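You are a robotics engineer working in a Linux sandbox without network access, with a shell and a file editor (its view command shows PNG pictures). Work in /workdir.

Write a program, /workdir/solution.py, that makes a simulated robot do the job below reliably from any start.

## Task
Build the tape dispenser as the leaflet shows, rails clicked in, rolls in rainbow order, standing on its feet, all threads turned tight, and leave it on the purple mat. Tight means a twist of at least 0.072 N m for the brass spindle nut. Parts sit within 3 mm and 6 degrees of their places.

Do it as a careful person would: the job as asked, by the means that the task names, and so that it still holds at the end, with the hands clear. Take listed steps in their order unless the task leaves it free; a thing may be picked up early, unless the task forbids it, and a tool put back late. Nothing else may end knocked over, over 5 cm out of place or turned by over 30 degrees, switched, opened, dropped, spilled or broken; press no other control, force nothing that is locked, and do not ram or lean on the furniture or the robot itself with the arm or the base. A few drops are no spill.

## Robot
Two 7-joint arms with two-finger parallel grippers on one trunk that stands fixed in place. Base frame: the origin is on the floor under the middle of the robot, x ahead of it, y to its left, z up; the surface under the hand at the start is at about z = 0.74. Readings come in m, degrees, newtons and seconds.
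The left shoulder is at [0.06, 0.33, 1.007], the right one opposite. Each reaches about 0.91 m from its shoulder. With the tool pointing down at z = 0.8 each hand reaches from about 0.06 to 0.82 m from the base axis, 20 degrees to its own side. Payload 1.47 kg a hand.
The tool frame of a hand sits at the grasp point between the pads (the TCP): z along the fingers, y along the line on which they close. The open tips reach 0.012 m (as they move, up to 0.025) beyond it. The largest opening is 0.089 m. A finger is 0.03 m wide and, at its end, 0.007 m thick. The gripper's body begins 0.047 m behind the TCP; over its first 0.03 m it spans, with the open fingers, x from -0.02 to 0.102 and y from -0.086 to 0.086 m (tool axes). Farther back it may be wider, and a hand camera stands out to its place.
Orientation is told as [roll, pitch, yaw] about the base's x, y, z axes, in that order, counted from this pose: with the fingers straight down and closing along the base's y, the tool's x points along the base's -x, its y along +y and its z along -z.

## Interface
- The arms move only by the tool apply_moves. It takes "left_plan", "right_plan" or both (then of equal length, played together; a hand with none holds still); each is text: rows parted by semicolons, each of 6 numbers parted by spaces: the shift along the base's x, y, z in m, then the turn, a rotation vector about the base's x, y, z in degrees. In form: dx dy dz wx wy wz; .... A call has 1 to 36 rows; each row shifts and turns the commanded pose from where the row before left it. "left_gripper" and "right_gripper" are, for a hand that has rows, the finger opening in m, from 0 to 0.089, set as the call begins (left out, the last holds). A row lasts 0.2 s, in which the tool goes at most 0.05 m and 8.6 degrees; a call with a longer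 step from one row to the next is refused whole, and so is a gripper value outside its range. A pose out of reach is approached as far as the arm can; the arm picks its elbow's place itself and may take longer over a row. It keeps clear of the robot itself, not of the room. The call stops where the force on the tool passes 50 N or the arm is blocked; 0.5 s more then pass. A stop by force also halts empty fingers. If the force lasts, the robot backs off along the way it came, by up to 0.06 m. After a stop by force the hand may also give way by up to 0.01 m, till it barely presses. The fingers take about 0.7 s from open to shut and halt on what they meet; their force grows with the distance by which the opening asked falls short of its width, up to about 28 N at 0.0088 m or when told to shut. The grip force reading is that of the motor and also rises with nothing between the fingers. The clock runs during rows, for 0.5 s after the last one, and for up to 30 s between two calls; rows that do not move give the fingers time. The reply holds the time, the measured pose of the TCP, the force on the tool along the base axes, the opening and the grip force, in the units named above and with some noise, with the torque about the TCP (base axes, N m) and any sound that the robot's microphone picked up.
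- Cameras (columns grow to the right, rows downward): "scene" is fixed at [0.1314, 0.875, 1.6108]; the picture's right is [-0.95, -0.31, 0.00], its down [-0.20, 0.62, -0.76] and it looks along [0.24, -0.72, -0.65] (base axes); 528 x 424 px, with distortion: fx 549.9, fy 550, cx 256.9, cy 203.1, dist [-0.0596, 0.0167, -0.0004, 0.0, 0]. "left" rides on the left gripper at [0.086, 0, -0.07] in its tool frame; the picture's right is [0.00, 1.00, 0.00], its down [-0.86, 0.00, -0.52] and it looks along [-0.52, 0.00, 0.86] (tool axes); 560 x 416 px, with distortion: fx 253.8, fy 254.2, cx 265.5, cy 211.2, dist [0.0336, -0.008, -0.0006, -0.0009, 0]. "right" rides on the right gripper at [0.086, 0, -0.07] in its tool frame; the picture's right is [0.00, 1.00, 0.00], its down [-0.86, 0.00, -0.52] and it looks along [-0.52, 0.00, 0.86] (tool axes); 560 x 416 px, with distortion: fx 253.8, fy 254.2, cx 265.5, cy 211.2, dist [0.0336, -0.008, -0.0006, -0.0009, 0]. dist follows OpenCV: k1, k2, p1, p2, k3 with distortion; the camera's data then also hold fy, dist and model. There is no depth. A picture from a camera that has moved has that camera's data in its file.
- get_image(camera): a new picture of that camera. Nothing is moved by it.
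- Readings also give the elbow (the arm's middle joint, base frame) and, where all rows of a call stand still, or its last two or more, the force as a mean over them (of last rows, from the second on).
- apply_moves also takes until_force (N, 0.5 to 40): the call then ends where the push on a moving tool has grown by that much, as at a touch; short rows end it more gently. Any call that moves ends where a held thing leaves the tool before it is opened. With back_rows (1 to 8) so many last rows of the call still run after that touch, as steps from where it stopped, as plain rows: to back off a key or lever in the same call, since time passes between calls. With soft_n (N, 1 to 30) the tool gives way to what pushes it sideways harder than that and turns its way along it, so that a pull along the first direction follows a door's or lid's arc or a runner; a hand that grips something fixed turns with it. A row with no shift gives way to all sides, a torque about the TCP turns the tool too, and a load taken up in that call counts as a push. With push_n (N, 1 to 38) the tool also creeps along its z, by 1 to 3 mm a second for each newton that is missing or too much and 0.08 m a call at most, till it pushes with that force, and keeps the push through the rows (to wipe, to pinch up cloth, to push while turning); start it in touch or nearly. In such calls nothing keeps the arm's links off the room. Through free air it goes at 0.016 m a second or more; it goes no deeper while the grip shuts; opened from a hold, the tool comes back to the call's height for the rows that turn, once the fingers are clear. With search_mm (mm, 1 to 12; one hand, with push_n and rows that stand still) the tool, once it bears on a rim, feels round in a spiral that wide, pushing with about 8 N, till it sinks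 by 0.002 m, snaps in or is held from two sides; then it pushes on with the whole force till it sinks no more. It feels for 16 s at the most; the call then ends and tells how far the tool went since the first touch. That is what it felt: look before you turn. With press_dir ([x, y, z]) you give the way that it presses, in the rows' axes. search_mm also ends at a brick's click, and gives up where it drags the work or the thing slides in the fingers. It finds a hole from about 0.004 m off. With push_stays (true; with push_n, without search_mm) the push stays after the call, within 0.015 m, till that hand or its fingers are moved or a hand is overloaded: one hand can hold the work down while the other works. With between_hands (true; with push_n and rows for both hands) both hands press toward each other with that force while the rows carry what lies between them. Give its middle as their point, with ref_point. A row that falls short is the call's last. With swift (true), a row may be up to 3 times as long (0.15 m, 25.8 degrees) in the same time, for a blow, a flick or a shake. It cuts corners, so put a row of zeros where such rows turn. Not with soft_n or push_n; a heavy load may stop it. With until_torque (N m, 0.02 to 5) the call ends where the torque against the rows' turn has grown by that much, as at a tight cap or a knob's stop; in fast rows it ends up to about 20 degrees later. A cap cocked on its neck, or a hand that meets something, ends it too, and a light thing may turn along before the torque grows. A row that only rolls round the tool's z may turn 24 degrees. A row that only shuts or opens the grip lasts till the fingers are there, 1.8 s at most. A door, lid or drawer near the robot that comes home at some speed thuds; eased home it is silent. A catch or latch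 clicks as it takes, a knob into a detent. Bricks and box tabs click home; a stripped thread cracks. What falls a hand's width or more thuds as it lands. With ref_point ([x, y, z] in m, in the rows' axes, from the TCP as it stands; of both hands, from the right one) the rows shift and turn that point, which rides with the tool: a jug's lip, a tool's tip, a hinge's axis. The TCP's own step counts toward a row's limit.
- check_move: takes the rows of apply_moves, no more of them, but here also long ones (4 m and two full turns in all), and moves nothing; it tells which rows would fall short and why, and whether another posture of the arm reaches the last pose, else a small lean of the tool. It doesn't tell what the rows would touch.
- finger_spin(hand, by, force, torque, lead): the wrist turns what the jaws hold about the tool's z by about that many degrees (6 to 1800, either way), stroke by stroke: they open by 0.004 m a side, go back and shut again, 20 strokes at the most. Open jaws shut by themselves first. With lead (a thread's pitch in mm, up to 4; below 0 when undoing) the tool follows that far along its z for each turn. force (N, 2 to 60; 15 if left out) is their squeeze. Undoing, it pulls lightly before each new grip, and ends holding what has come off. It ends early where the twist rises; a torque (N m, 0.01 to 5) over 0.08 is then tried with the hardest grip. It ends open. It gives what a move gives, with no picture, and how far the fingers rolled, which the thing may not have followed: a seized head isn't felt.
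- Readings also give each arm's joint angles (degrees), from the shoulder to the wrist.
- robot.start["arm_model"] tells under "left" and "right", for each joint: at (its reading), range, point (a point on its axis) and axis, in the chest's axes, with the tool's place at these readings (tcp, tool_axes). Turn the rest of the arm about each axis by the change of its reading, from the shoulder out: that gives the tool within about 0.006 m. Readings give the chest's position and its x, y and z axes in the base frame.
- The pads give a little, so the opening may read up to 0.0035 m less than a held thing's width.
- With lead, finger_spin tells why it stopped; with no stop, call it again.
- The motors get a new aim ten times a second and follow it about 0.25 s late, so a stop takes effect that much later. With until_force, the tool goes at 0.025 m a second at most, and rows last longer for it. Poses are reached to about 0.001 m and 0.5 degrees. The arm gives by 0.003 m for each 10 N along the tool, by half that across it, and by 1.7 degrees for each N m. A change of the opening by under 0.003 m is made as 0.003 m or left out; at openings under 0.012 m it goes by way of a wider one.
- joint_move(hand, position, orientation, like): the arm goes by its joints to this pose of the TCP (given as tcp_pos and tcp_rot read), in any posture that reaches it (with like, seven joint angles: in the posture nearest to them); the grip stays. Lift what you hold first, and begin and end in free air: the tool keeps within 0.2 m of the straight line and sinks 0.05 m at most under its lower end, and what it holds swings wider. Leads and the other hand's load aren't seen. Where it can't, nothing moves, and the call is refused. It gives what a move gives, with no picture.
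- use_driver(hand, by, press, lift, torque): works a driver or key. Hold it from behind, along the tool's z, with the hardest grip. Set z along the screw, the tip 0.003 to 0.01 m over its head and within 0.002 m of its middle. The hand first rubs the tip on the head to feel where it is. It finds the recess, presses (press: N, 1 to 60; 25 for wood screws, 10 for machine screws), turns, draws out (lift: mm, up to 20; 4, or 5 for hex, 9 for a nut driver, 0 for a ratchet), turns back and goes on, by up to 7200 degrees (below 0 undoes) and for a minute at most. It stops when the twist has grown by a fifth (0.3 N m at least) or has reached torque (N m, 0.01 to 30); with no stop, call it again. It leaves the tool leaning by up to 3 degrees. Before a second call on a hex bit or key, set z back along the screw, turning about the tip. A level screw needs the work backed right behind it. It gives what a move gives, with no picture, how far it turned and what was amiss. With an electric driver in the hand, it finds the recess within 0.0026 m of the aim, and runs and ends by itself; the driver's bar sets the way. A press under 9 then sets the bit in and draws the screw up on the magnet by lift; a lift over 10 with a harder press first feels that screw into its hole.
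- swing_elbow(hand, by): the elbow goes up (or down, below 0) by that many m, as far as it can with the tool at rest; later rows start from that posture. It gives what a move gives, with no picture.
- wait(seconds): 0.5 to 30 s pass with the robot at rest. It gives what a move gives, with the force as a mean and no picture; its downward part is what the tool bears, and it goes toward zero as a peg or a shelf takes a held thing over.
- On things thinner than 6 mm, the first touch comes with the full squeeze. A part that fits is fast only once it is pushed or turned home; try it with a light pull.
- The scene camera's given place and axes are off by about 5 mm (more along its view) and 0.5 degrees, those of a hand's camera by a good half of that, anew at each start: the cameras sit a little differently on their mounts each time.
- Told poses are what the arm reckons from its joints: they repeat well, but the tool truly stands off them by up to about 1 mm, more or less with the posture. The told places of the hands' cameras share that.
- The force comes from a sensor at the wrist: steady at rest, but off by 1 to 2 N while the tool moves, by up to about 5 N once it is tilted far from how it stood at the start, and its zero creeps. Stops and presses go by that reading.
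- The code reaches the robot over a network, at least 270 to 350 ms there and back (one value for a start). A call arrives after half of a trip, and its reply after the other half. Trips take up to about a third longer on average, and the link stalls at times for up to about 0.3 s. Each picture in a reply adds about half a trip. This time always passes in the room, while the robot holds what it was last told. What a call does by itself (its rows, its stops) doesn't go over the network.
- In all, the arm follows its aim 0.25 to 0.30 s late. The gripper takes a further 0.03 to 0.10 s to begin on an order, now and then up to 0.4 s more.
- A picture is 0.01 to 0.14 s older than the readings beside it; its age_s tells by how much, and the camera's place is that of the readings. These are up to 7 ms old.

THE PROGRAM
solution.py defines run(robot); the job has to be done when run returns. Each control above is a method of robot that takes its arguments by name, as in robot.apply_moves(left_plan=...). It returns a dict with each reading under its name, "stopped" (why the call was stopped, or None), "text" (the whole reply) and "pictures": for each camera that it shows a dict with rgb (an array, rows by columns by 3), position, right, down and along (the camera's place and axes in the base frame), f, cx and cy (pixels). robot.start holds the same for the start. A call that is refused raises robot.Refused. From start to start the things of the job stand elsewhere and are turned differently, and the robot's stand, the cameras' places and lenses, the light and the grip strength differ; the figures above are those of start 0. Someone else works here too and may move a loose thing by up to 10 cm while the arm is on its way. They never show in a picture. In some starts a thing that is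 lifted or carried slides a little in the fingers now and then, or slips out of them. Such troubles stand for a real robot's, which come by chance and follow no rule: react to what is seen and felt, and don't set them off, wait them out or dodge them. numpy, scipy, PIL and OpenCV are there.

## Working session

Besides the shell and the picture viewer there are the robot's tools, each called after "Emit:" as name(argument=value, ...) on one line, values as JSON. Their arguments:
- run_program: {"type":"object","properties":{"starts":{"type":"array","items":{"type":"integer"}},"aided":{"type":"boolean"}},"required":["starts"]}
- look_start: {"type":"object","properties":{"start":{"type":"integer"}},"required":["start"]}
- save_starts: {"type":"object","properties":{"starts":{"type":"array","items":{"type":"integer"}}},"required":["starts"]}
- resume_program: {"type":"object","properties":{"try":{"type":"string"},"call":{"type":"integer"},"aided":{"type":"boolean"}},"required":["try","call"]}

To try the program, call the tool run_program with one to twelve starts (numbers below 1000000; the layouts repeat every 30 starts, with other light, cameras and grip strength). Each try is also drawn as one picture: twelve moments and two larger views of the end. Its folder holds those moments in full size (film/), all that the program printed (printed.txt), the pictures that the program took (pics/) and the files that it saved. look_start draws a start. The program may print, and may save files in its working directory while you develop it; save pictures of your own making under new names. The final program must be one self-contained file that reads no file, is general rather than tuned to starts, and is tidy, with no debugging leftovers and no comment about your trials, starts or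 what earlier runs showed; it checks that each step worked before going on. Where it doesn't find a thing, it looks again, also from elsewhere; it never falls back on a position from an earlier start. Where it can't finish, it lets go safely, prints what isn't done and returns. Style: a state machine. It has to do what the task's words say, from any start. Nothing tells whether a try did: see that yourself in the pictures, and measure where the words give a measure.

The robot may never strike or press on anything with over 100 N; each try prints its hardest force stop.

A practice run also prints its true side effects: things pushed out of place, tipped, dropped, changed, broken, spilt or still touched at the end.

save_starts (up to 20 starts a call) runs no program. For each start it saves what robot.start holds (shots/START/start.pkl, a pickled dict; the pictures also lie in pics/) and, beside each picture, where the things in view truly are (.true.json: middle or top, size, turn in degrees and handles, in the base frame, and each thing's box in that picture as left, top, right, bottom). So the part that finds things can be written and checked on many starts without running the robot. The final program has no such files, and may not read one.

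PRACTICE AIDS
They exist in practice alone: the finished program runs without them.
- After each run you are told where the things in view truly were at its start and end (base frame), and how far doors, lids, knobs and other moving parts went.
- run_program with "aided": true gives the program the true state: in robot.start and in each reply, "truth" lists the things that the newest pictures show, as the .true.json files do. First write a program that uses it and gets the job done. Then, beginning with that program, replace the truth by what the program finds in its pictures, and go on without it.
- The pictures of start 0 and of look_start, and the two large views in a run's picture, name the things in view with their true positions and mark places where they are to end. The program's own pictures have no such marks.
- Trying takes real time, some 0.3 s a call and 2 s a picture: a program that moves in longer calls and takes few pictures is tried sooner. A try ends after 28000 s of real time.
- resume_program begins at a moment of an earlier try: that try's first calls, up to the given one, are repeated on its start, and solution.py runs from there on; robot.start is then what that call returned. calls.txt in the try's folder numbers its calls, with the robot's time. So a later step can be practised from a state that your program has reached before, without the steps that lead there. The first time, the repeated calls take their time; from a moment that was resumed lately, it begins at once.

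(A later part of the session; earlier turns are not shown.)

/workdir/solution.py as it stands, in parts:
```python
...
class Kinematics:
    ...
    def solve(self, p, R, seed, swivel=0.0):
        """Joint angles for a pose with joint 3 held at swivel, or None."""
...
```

View /tmp/a.png

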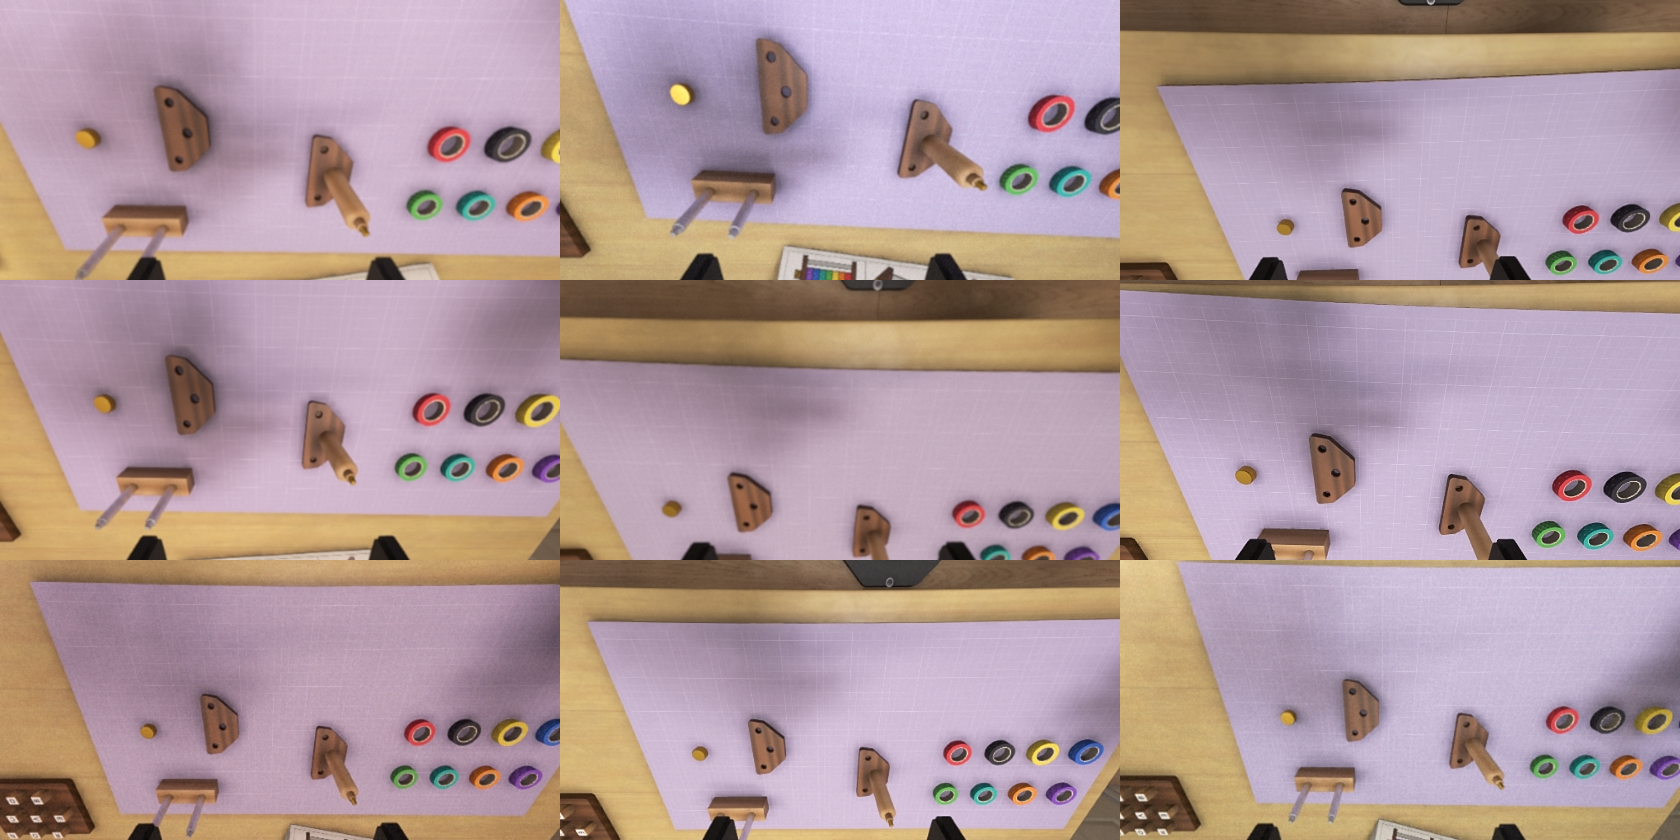

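```bash
mkdir -p /workdir/src && cd /workdir
cat > src/a_geometry.py <<'E'
"""Builds the washi tape dispenser with a two-armed robot.

The work is a state machine that follows the leaflet: rails, rolls, end plate, nut, and
then the dispenser is turned onto its feet. Parts are found in the hand cameras' pictures
by fitting their outlines. Lengths are in metres and angles in degrees unless noted.
"""
import cv2
import numpy as np
from scipy.ndimage import gaussian_filter1d
from scipy.spatial import ConvexHull
from scipy.spatial.transform import Rotation

# ----------------------------------------------------------------------------- geometry

EX, EY, EZ = np.eye(3)
TOOL_DOWN = np.diag([-1.0, 1.0, -1.0])


def vec(*values):
    return np.array(values, float)


def norm(v):
    return np.linalg.norm(v, axis=-1)


def unit(v):
    return v / (norm(v)[..., None] + 1e-12)


def turn(rotvec):
    """Rotation matrix of a rotation vector in degrees."""
    return cv2.Rodrigues(np.radians(np.asarray(rotvec, float)))[0]


def rotvec_of(R):
    return Rotation.from_matrix(R).as_rotvec(degrees=True)


def wrap(angle, period=360.0):
    return (angle + period / 2) % period - period / 2


def bearing(v):
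    return float(np.degrees(np.arctan2(v[1], v[0])))


def angle_between(a, b):
    return float(np.degrees(np.arccos(np.clip(unit(a) @ unit(b), -1, 1))))


def tool_axes(side, lean=0.0):
    """The tool pointing down with its camera at the bearing side, fingers leaning that way."""
    return turn(EZ * (side + 180)) @ TOOL_DOWN @ turn(EY * lean)


class Pose:
    """A rigid placement. pose @ pose composes, pose(points) maps points out of the frame."""

    def __init__(self, p=(0, 0, 0), R=np.eye(3)):
        self.p, self.R = np.array(p, float), np.array(R, float)

    def __call__(self, points):
        return np.asarray(points, float) @ self.R.T + self.p

    def __matmul__(self, other):
        return Pose(self(other.p), self.R @ other.R)

    def inverse(self):
        return Pose(-self.p @ self.R, self.R.T)

    def shifted(self, shift):
        return Pose(self.p + shift, self.R)

    def raised(self, height):
        return self.shifted(EZ * height)

    def turned(self, rotvec, pivot=None):
        R, pivot = turn(rotvec), self.p if pivot is None else pivot
        return Pose(pivot + R @ (self.p - pivot), R @ self.R)

    @property
    def axis(self):
        return self.R[:, 2]

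    @property
    def yaw(self):
        return bearing(self.R[:, 0])

E
cat > src/b_shapes.py <<'E'

# ------------------------------------------------------------------------------- shapes

MAT_TOP = 0.752
PLATE_THICK = 0.012
RAIL_HOLES = (vec(0.033, -0.015, 0), vec(-0.033, -0.015, 0))
FOOT_EDGE, HEAD_EDGE = -0.030, 0.024
SPINDLE_SHOULDER, SPINDLE_TOP = 0.120, 0.141
RAIL_LENGTH, RAIL_SEAT, RAIL_PITCH = 0.126, 0.004, 0.056
BLOCK_TOP = 0.036
ROLL_RADIUS, ROLL_HEIGHT = 0.020, 0.015
NUT_HEIGHT = 0.014
RAINBOW = ("red", "orange", "yellow", "green", "teal", "blue", "purple")

# Middle and half width of hue, and least saturation, in a picture balanced on the mat.
COLOURS = {
    "red": (354, 15, 0.30), "orange": (26, 11, 0.36), "yellow": (51, 13, 0.26),
    "green": (112, 32, 0.18), "teal": (178, 22, 0.20), "blue": (226, 20, 0.28),
    "purple": (272, 20, 0.30), "wood": (17, 16, 0.22), "brass": (41, 17, 0.40),
}


def ring(radius, z, at=(0.0, 0.0), n=36):
    a = np.arange(n) * 2 * np.pi / n
    return np.c_[at[0] + radius * np.cos(a), at[1] + radius * np.sin(a), np.full(n, z)]


def rounded(corners, radius):
    """A convex polygon with its corners rounded."""
    corners, points = np.array(corners, float), []
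    for i, corner in enumerate(corners):
        a, b = unit(corners[i - 1] - corner), unit(corners[(i + 1) % len(corners)] - corner)
        half = np.arccos(a @ b) / 2
        middle = corner + unit(a + b) * radius / np.sin(half)
        first, last = (corner + d * radius / np.tan(half) - middle for d in (a, b))
        points += [middle + radius * unit(first + (last - first) * t) for t in np.linspace(0, 1, 5)]
    return np.array(points)


class Solid:
    """A convex piece of a thing. A flat one is a mark on a face, such as a hole's rim."""

    def __init__(self, vertices, colour=None, flat=False):
        self.vertices, self.colour, self.flat = np.array(vertices, float), colour, flat
        if not flat:
            self.planes = np.unique(np.round(ConvexHull(self.vertices).equations, 6), axis=0)

    def crossing(self, eye, points):
        """Whether the rays from eye (at 0) through points (at 1) meet the solid, and where."""
        gap = self.planes[:, :3] @ eye + self.planes[:, 3] + 1e-4
        rate = (points - eye) @ self.planes[:, :3].T
        t = -gap / np.where(np.abs(rate) < 1e-12, 1e-12, rate)
        enter = np.where(rate < 0, t, -np.inf).max(1)
        leave = np.where(rate >= 0, t, np.inf).min(1)
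        return (enter < leave) & (leave > 0), enter

    def moved(self, pose):
        return Solid(pose(self.vertices), self.colour, self.flat)


def lathe(profile, colour=None, at=(0.0, 0.0)):
    return Solid(np.vstack([ring(r, z, at) for r, z in profile]), colour)


def disc(radius, z, colour=None, at=(0.0, 0.0)):
    return Solid(ring(radius, z, at), colour, flat=True)


def prism(outline, low, high, colour=None):
    return Solid(np.vstack([np.c_[outline, np.full(len(outline), z)] for z in (low, high)]), colour)


def box(xs, ys, zs, colour=None):
    return Solid([(x, y, z) for x in xs for y in ys for z in zs], colour)


def placed(shape, pose):
    return [solid.moved(pose) for solid in shape]


PLATE_OUTLINE = rounded([(-0.050, FOOT_EDGE), (0.050, FOOT_EDGE), (0.046, -0.006), (0.018, HEAD_EDGE),
                         (-0.018, HEAD_EDGE), (-0.046, -0.006)], 0.0047)
SIDE = [prism(PLATE_OUTLINE, 0, PLATE_THICK, "wood")] + [disc(0.0052, PLATE_THICK, "hole", h) for h in RAIL_HOLES]
END_PLATE = SIDE + [disc(0.0059, PLATE_THICK, "hole")]
FRAME = SIDE + [lathe([(0.0115, PLATE_THICK), (0.0115, 0.1167), (0.010, 0.1185)], "wood"),
                lathe([(0.005, 0.1185), (0.005, 0.1306), (0.004, 0.1316)], "wood"),
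                lathe([(0.003, 0.1316), (0.003, SPINDLE_TOP - 0.001), (0.002, SPINDLE_TOP)], "brass")]
RAIL = [lathe([(0.006, 0.008), (0.006, 0.116)]),
        lathe([(0.004, 0.116), (0.004, 0.123), (0.0026, RAIL_LENGTH)]),
        lathe([(0.003, 0.0), (0.004, 0.002), (0.004, 0.008)])]
BLOCK = [box((-0.015, 0.015), (-0.05, 0.05), (0, BLOCK_TOP), "wood")]
NUT = [lathe([(0.0108, 0), (0.0108, NUT_HEIGHT - 0.0008), (0.010, NUT_HEIGHT)], "brass")]
ROLLS = {colour: [lathe([(ROLL_RADIUS, 0), (ROLL_RADIUS, ROLL_HEIGHT)], colour)] for colour in RAINBOW}

FULL_OPEN = 0.089


def tip_reach(opening):
    """How far the finger tips lie beyond the TCP: the fingers swing on links."""
    return 0.055 * np.sqrt(1 - (opening / 0.110 - 0.149) ** 2) - 0.0300


def fingers(opening):
    """The fingers in the tool's frame, and the links that carry them."""
    tip, blades, links = tip_reach(opening), [], []
    face = rounded([(-0.015, tip - 0.040), (0.015, tip - 0.040), (0.015, tip - 0.001), (-0.015, tip - 0.001)], 0.003)
    for sign in (-1, 1):
        def across(*depths):
            return [sign * (opening / 2 + d) for d in depths]
        blades += [Solid([(x, y, z) for x, z in face for y in across(0, 0.002)], "dark"),
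                   box((-0.016, 0.016), across(0.002, 0.007), (tip - 0.040, tip), "dark"),
                   box((-0.016, 0.016), across(0.002, 0.0095), (tip - 0.040, tip - 0.017), "dark")]
        knuckle = [(y, z) for y in across(0.002, 0.030) for z in (tip - 0.050, tip - 0.036)]
        root = [(sign * y, -0.065) for y in (0.005, 0.075)]
        links.append(Solid([(x, y, z) for x in (-0.02, 0.02) for y, z in knuckle + root]))
    return blades, links

E
cat > src/c_vision.py <<'E'

# ------------------------------------------------------------------------------- vision

MAT_COLOUR = vec(0.78, 0.70, 0.84)


class View:
    """One picture of a hand's camera, which sits at mount in the frame of the tool."""

    def __init__(self, picture, tool, opening, mount):
        self.tool, self.opening, self.mount = tool, opening, mount
        self.focal = vec(picture["f"], picture.get("fy", picture["f"]))
        self.centre = vec(picture["cx"], picture["cy"])
        self.dist = np.array(picture.get("dist", np.zeros(5)), float)
        rgb = picture["rgb"].astype(np.float32) / 255
        self.size = vec(rgb.shape[1], rgb.shape[0])
        self.light = rgb ** 2.2
        smooth = cv2.GaussianBlur(rgb, (0, 0), 0.8)
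        r, g, b = cv2.split(smooth)
        lilac = (b > 1.02 * g) & (b < 1.4 * g) & (r > 0.97 * g) & (r < 1.3 * g) & (g > 0.3) & (b < 0.99)
        lilac[int(0.9 * len(lilac)):] = False
        mat = np.median(smooth[lilac], 0) if lilac.mean() > 0.02 else MAT_COLOUR
        self.hue, self.saturation, self.value = cv2.split(
            cv2.cvtColor((smooth * MAT_COLOUR / mat).astype(np.float32), cv2.COLOR_RGB2HSV))
        self.masks = {}
        self.free = self.unhidden(sum(fingers(opening), []))

    @property
    def camera(self):
        return self.tool @ self.mount

    def unhidden(self, solids):
        """The pixels that neither these solids of the tool nor the gripper's body cover."""
        body = box((-0.03, 0.036), (-0.04, 0.04), (-0.066, -0.060))
        hidden = np.zeros(self.hue.shape, np.uint8)
        for solid in solids + [body]:
            cv2.fillConvexPoly(hidden, cv2.convexHull(self.project(self.tool(solid.vertices)).round().astype(np.int32)), 1)
        hidden = cv2.dilate(hidden, np.ones((7, 7)))
        hidden[:4] = hidden[:, :4] = hidden[:, -4:] = hidden[int(0.92 * len(hidden)):] = 1
        return hidden == 0

    def project(self, points, camera=None):
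        camera = camera or self.camera
        c = (points - camera.p) @ camera.R
        depth = np.maximum(c[..., 2], 1e-3)
        x, y = np.clip(c[..., 0] / depth, -1.8, 1.8), np.clip(c[..., 1] / depth, -1.8, 1.8)
        k1, k2, p1, p2, k3 = self.dist
        r2 = x * x + y * y
        gain = 1 + r2 * (k1 + r2 * (k2 + r2 * k3))
        u = x * gain + 2 * p1 * x * y + p2 * (r2 + 2 * x * x)
        v = y * gain + p1 * (r2 + 2 * y * y) + 2 * p2 * x * y
        return np.stack([u, v], -1) * self.focal + self.centre

    def on_level(self, pixels, z):
        """Where the rays of these pixels meet the height z."""
        K = np.array([[self.focal[0], 0, self.centre[0]], [0, self.focal[1], self.centre[1]], [0, 0, 1]])
        xy = cv2.undistortPoints(np.asarray(pixels, float).reshape(-1, 1, 2), K, self.dist).reshape(-1, 2)
        camera = self.camera
        rays = np.c_[xy, np.ones(len(xy))] @ camera.R.T
        return camera.p + rays * ((z - camera.p[2]) / np.minimum(rays[:, 2], -1e-3))[:, None]

    def at(self, image, pixels):
        index = np.clip(np.round(pixels), 0, self.size - 1).astype(int)
        return image[index[..., 1], index[..., 0]]

    def mask(self, colour):
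        if colour not in self.masks:
            if colour == "dark":
                mask = (self.value < 0.33) & (self.saturation * self.value < 0.09)
            elif colour == "mat":
                mask = (np.abs(wrap(self.hue - 280)) < 50) & (self.saturation < 0.28) & (self.saturation > 0.06)
                mask &= self.value > 0.3
            else:
                hue, spread, saturation = COLOURS[colour]
                mask = (np.abs(wrap(self.hue - hue)) < spread) & (self.saturation > saturation) & (self.value > 0.1)
            self.masks[colour] = mask.astype(np.float32)
        return self.masks[colour]

    def share(self, colour, points):
        """The share of these points, among those in sight, that show the colour (None: unseen)."""
        pixels = self.project(points)
        seen = self.at(self.free, pixels)
        return float(self.at(self.mask(colour), pixels)[seen].mean()) if seen.mean() > 0.3 else None

    def outline(self, shape, pose, around=(), free=None):
        """Points on the shape's visible outline: in its frame, as pixels, their normals, colours."""
        camera, found = self.camera, []
        eye = pose.inverse()(camera.p)
        for solid in shape:
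            local = (camera.inverse() @ pose)(solid.vertices)
            if local[:, 2].min() < 0.015 or (solid.flat and not self.faces(solid, eye)):
                continue
            first = cv2.convexHull((1000 * local[:, :2] / local[:, 2:]).astype(np.float32), returnPoints=False)[:, 0]
            second = np.roll(first, -1)
            pixels = self.project(pose(solid.vertices))
            sides = pixels[second] - pixels[first]
            ends = np.r_[0, np.cumsum(norm(sides))]
            along = np.arange(1.0, ends[-1], max(2.0, ends[-1] / 150))
            i = np.searchsorted(ends, along) - 1
            part = ((along - ends[i]) / norm(sides)[i])[:, None]
            points = solid.vertices[first[i]] * (1 - part) + solid.vertices[second[i]] * part
            pixels = self.project(pose(points))
            keep = self.at(self.free if free is None else free, pixels)
            for other in shape:
                if other is not solid and not other.flat:
                    met, enter = other.crossing(eye, points)
                    alike = other.colour == solid.colour
                    keep &= ~(met & (alike | (enter < 0.998)))
            for other in around:
                if not other.flat:
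                    met, enter = other.crossing(camera.p, pose(points))
                    keep &= ~(met & (enter < 0.998))
            normals = unit(sides[i]) @ [[0, -1], [1, 0]]
            found.append((points[keep], pixels[keep], normals[keep], np.full(keep.sum(), str(solid.colour), "U8")))
        return [np.concatenate(column) for column in zip(*found)] if found else [np.zeros((0, 3))] * 4

    @staticmethod
    def faces(mark, eye):
        """Whether a flat mark, whose corners run anticlockwise, is seen from its front."""
        a, b, c = mark.vertices[:3]
        return np.cross(b - a, c - b) @ (eye - a) > 0

    def edges(self, pixels, normals, colours, reach):
        """The likeliest edge along each normal: its distance in pixels and its strength."""
        step = 0.25 if reach < 4 else 0.5
        t = np.arange(-reach - 4, reach + 4.01, step)
        sideways = normals @ [[0, 1], [-1, 0]]
        grid = pixels[:, None] + normals[:, None] * t[None, :, None]

        def profile(image, offset=0.0):
            at = (grid + offset * sideways[:, None]).astype(np.float32)
            return cv2.remap(image, at[..., 0], at[..., 1], cv2.INTER_LINEAR, borderMode=cv2.BORDER_REPLICATE)

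        light = sum(profile(self.light, offset) for offset in (-1, 0, 1)) / 3
        change = gaussian_filter1d(light, 0.7 / step, axis=1, order=1) / step
        level = gaussian_filter1d(light, 2.5 / step, axis=1) + 0.004
        shade = (change * unit(level)).sum(2)
        size = norm(change - 0.5 * shade[..., None] * unit(level))
        size = np.where((colours == "hole")[:, None], np.maximum(0.5 * shade, 0), size)
        peak = (size >= np.roll(size, 1, 1)) & (size > np.roll(size, -1, 1)) & (np.abs(t) <= reach)
        strength = size / norm(level) ** 0.55
        merit = np.minimum(strength, 0.08) * peak * np.exp(-0.5 * (t / reach) ** 2)
        for colour in set(colours) - {"None", "hole"}:
            rows, shift = colours == colour, int(2.5 / step)
            inside = gaussian_filter1d(profile(self.mask(colour))[rows], 1 / step, axis=1)
            merit[rows] *= 0.2 + np.clip(np.roll(inside, shift, 1) - np.roll(inside, -shift, 1), 0, 1)
        rows, best = np.arange(len(pixels)), np.clip(merit.argmax(1), 1, len(t) - 2)
        a, b, c = (size[rows, best + k] for k in (-1, 0, 1))
        fine = np.clip((a - c) / (2 * (a - 2 * b + c) - 1e-12), -1, 1)
        return t[best] + step * fine, np.where(merit[rows, best] > 0, strength[rows, best], 0)


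def spread(shift, tilt=0.0, yaw=0.0, height=None):
    """How far a fit may move a thing from its guess: x, y, z and turns about them."""
    return vec(shift, shift, shift if height is None else height, tilt, tilt, yaw)


ON_MAT = spread(0.02, yaw=20, height=0.0)
FIXED = spread(0.0)
MOUNT_SPREAD = spread(0.008, 0.3, 0.3)


class Match:
    """A fitted pose. support is the share of its visible outline that lies on edges."""

    def __init__(self, pose, support, count):
        self.pose, self.support, self.count = pose, support, count

    def good(self, support=0.6, count=25):
        return self.support >= support and self.count >= count


def fit(views, shape, guess, freedom, reaches=(8, 5, 3, 2, 1.5), around=(), axes=np.eye(3), pivot=(0, 0, 0)):
    """Fit a shape's outline to the edges in the views. freedom counts in axes, about the shape's pivot."""
    pivot = guess(pivot)

    def pose_of(x):
        return guess.turned(axes @ (x[3:] * freedom[3:]), pivot).shifted(axes @ (x[:3] * freedom[:3]))

    def trace(x):
        return [(view,) + tuple(view.outline(shape, pose_of(x), around)) for view in views]

    x, support, count = settle(trace, lambda x, view, points: view.project(pose_of(x)(points)), freedom > 0, reaches)
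    return Match(pose_of(x), support, count)


def settle(trace, project, active, reaches):
    """Move the unknowns x, each of prior spread 1, until the traced outlines lie on edges."""
    x, support, count = np.zeros(len(active)), 0.0, 0
    steps = np.eye(len(x))[active] * 1e-3
    for reach in reaches:
        errors, slopes, strengths = [], [], []
        for view, points, pixels, normals, colours in trace(x):
            if len(points):
                distance, strength = view.edges(pixels, normals, colours, reach)
                errors.append(distance)
                strengths.append(strength)
                moves = [((project(x + s, view, points) - pixels) * normals).sum(1) / 1e-3 for s in steps]
                slopes.append(np.array(moves).reshape(len(steps), len(points)).T)
        if not errors:
            return x, 0.0, 0
        error, J, strength = np.concatenate(errors), np.vstack(slopes), np.concatenate(strengths)
        trust, move = np.clip(strength / 0.025, 0, 1) ** 2, np.zeros(len(steps))
        for width in np.geomspace(reach, max(reach / 5, 0.35), 6):
            weight = trust / (1 + ((error - J @ move) / width) ** 2) ** 2 / max(width, 1.0) ** 2
            move = np.linalg.solve((J.T * weight) @ J + np.eye(len(steps)), J.T @ (weight * error) - x[active])
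        x[active] += move
        support, count = float(np.mean((np.abs(error - J @ move) < 0.8) & (strength > 0.008))), len(error)
    return x, support, count


def calibrate(views, shape=None, guess=None):
    """Find where the views' camera sits on the tool: from the fingers and, if given, a thing on the mat."""
    mount = views[0].mount
    freedom = np.r_[MOUNT_SPREAD, FIXED if shape is None else spread(0.01, yaw=5, height=0.003)]

    def mount_of(x):
        return mount @ Pose(x[:3] * freedom[:3], turn(x[3:6] * freedom[3:6]))

    def pose_of(x):
        return guess.turned(x[9:] * freedom[9:]).shifted(x[6:9] * freedom[6:9])

    def trace(x):
        traces = []
        for view in views:
            view.mount = mount_of(x)
            blades, links = fingers(view.opening)
            points, *rest = view.outline(blades, view.tool, free=view.unhidden(links))
            traces.append((view, np.c_[view.tool(points), np.zeros(len(points))], *rest))
            if shape is not None:
                points, *rest = view.outline(shape, pose_of(x))
                traces.append((view, np.c_[points, np.ones(len(points))], *rest))
        return traces

    def project(x, view, points):
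        world = pose_of(x)(points[:, :3]) if points[0, 3] else points[:, :3]
        return view.project(world, view.tool @ mount_of(x))

    reaches = (24, 16, 10, 6, 4, 2.5, 1.5, 1.5) if shape is None else (4, 2.5, 1.5, 1.5)
    x, support, count = settle(trace, project, freedom > 0, reaches)
    for view in views:
        view.mount = mount_of(x)
        view.free = view.unhidden(sum(fingers(view.opening), []))
    return Match(mount_of(x), support, count), None if shape is None else pose_of(x)

E
cat > dev/pv.py <<'E'
import pickle,glob,json,os,sys,time
for _f in sorted(glob.glob('/workdir/src/[a-d]_*.py')): exec(compile(open(_f).read(),_f,'exec'))
np.set_printoptions(precision=4,suppress=True,linewidth=170)
NOM=Pose((0.086,0,-0.07),Rotation.from_matrix(np.array([[0,1,0],[-0.8563,0,-0.5165],[-0.5165,0,0.8563]]).T).as_matrix())
def toolof(L,h): return Pose(L[h+'_tcp_pos'],Rotation.from_euler('xyz',L[h+'_tcp_rot'],degrees=True).as_matrix()@TOOL_DOWN)
def load(run,i,mount=NOM):
    d=pickle.load(open(f'/workdir/runs/{run}/v%02d.pkl'%i,'rb')); h=d['cam']
    v=View(d['pic'],toolof(d['last'],h),d['last'][h+'_width'],mount); v.rgb=d['pic']['rgb']; v.d=d; return v
def startview(s,h):
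    d=pickle.load(open(f'/workdir/shots/{s}/start.pkl','rb'))
    v=View(d['pictures'][h],toolof(d,h),d[h+'_width'],NOM); v.rgb=d['pictures'][h]['rgb']; return v
def mstr(m):
    e=NOM.inverse()@m; return '%s %s'%(np.round(e.p*1000,2),np.round(rotvec_of(e.R),2))
def draw(v,items,s=2,box=None,gamma=1.0,free=None):
    im=(255*(v.rgb[:,:,::-1]/255.)**gamma).astype(np.uint8)
    im[~v.free]=(im[~v.free]*0.8+(0,0,40)).astype(np.uint8)
    im=cv2.resize(im,None,fx=s,fy=s,interpolation=cv2.INTER_CUBIC)
    for shape,pose in items:
        for u in v.outline(shape,pose,free=free)[1]: cv2.circle(im,tuple(np.round((u[:2]+.5)*s-.5).astype(int)),0 if s<3 else 1,(0,255,0),-1)
    if box: im=im[int(box[1]*s):int(box[3]*s),int(box[0]*s):int(box[2]*s)]
    return im
def tile(ims,cols,out='/tmp/a.png'):
    ims=list(ims)
    while len(ims)%cols: ims.append(ims[0]*0)
    cv2.imwrite(out,np.vstack([np.hstack(ims[i:i+cols]) for i in range(0,len(ims),cols)]))
E
python3 - <<'E'
exec(open('/workdir/dev/pv.py').read())
M=NOM@Pose(vec(1.1,-0.92,-7.39)/1000,turn([-0.303,0.188,-0.062]))
v=load('005_start0',7,M); bl,li=fingers(v.opening)
v2=load('006_start0',0,M); bl2,li2=fingers(v2.opening)
tile([draw(v,[(bl,v.tool)],4.5,(0,240,200,416),0.55,v.unhidden(li)),draw(v2,[(bl2,v2.tool)],4.5,(100,230,300,406),0.55,v2.unhidden(li2))],2)
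t=time.time()
vs=[load('005_start0',7)]; m,_=calibrate(vs); print(mstr(m.pose),m.support,m.count,time.time()-t)
E
```

```text
[ 1.43  0.11 -7.36] [0.06 0.03 0.  ] 0.7422222222222222 225 0.09617185592651367
```

View /tmp/a.png

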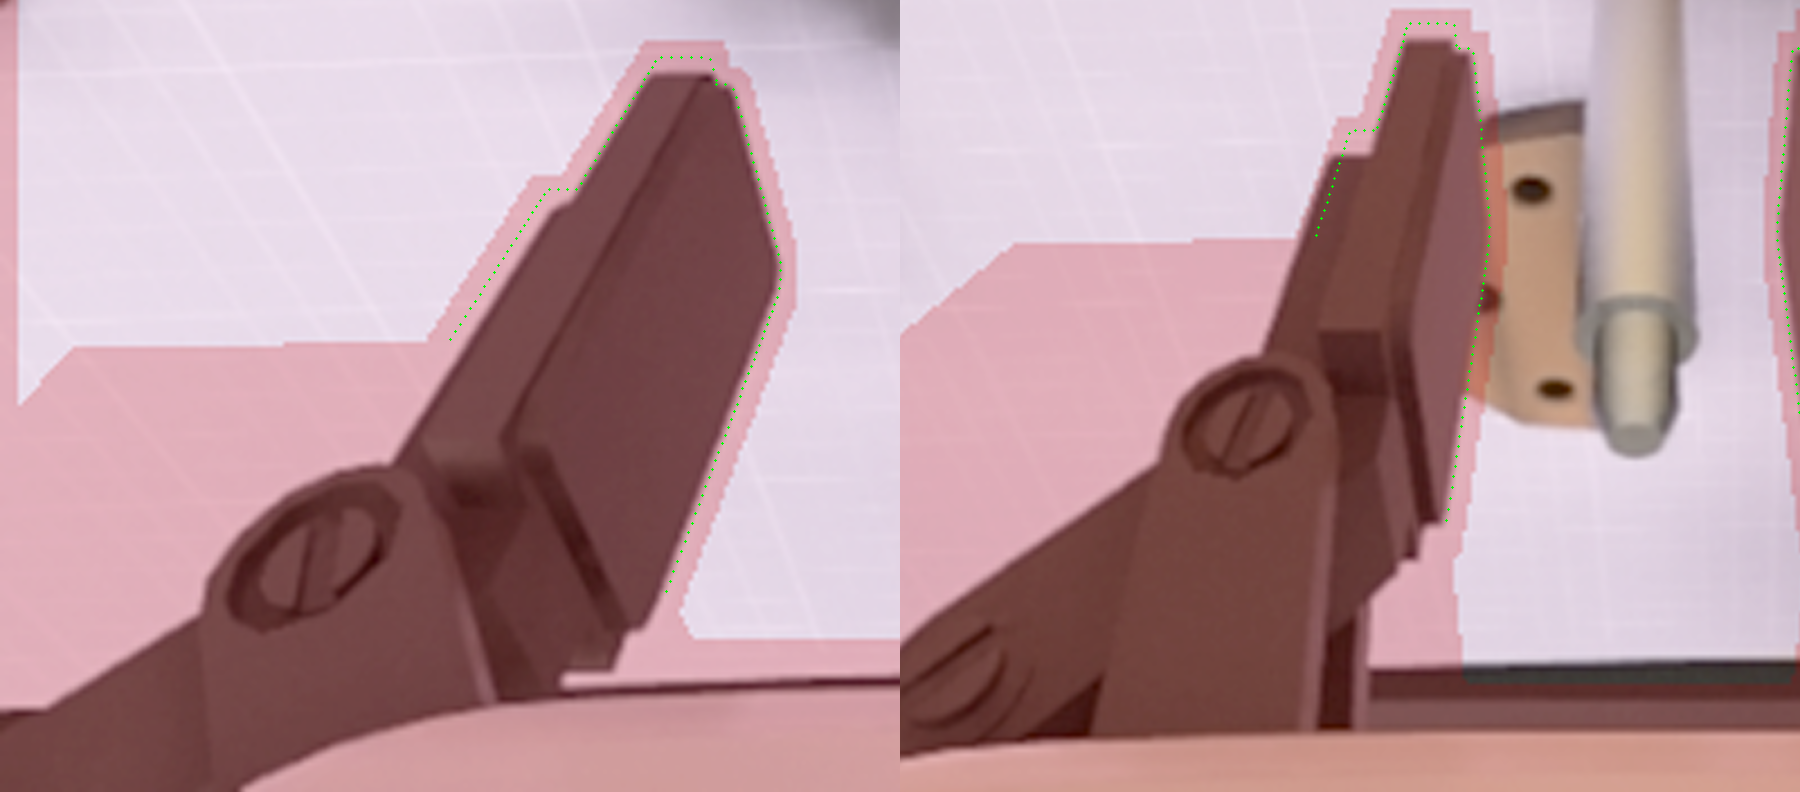

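```bash
cd /workdir && ls -la . src dev runs 2>/dev/null | head -100
```

```text
.:
total 48
drwxr-xr-x  8 agent agent 4096 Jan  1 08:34 .
drwxr-xr-x 22 root  root  4096 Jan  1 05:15 ..
drwxr-xr-x  2 agent agent 4096 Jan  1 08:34 dev
drwxr-xr-x  2 agent agent 4096 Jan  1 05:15 pics
drwxr-xr-x  7 agent agent 4096 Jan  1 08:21 runs
drwxr-xr-x 32 agent agent 4096 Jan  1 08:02 shots
-rw-r--r--  1 agent agent 7430 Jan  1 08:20 solution.py
drwxr-xr-x  2 agent agent 4096 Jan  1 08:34 src
drwxr-xr-x  3 agent agent 4096 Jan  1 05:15 start0
-rw-r--r--  1 agent agent  611 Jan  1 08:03 tab.py

dev:
total 68
drwxr-xr-x 2 agent agent 4096 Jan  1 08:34 .
drwxr-xr-x 8 agent agent 4096 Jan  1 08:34 ..
-rw-r--r-- 1 agent agent 1858 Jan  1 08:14 cam.py
-rw-r--r-- 1 agent agent 1293 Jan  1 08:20 dv.py
-rw-r--r-- 1 agent agent 1311 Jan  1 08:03 e1.py
-rw-r--r-- 1 agent agent 1320 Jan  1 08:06 e2.py
-rw-r--r-- 1 agent agent 1661 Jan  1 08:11 e3.py
-rw-r--r-- 1 agent agent 1130 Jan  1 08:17 e4.py
-rw-r--r-- 1 agent agent  996 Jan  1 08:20 e5.py
-rw-r--r-- 1 agent agent 1273 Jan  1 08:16 fit.py
-rw-r--r-- 1 agent agent 6929 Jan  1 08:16 geo_fit.py
-rw-r--r-- 1 agent agent 2488 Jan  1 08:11 kin.py
-rw-r--r-- 1 agent agent 1509 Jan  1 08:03 lib0.py
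-rw-r--r-- 1 agent agent 2441 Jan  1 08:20 lib1.py
-rw-r--r-- 1 agent agent 1505 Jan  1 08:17 model0.py
-rw-r--r-- 1 agent agent 1626 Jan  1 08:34 pv.py

runs:
total 28
drwxr-xr-x 7 agent agent 4096 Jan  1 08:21 .
drwxr-xr-x 8 agent agent 4096 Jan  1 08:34 ..
drwxr-xr-x 4 agent agent 4096 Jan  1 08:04 003_start0
drwxr-xr-x 4 agent agent 4096 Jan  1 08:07 004_start0
drwxr-xr-x 4 agent agent 4096 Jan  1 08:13 005_start0
drwxr-xr-x 4 agent agent 4096 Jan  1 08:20 006_start0
drwxr-xr-x 4 agent agent 4096 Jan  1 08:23 007_start0

src:
total 36
drwxr-xr-x 2 agent agent  4096 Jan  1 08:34 .
drwxr-xr-x 8 agent agent  4096 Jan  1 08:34 ..
-rw-r--r-- 1 agent agent  2413 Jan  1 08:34 a_geometry.py
-rw-r--r-- 1 agent agent  5283 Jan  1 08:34 b_shapes.py
-rw-r--r-- 1 agent agent 12350 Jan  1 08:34 c_vision.py
```

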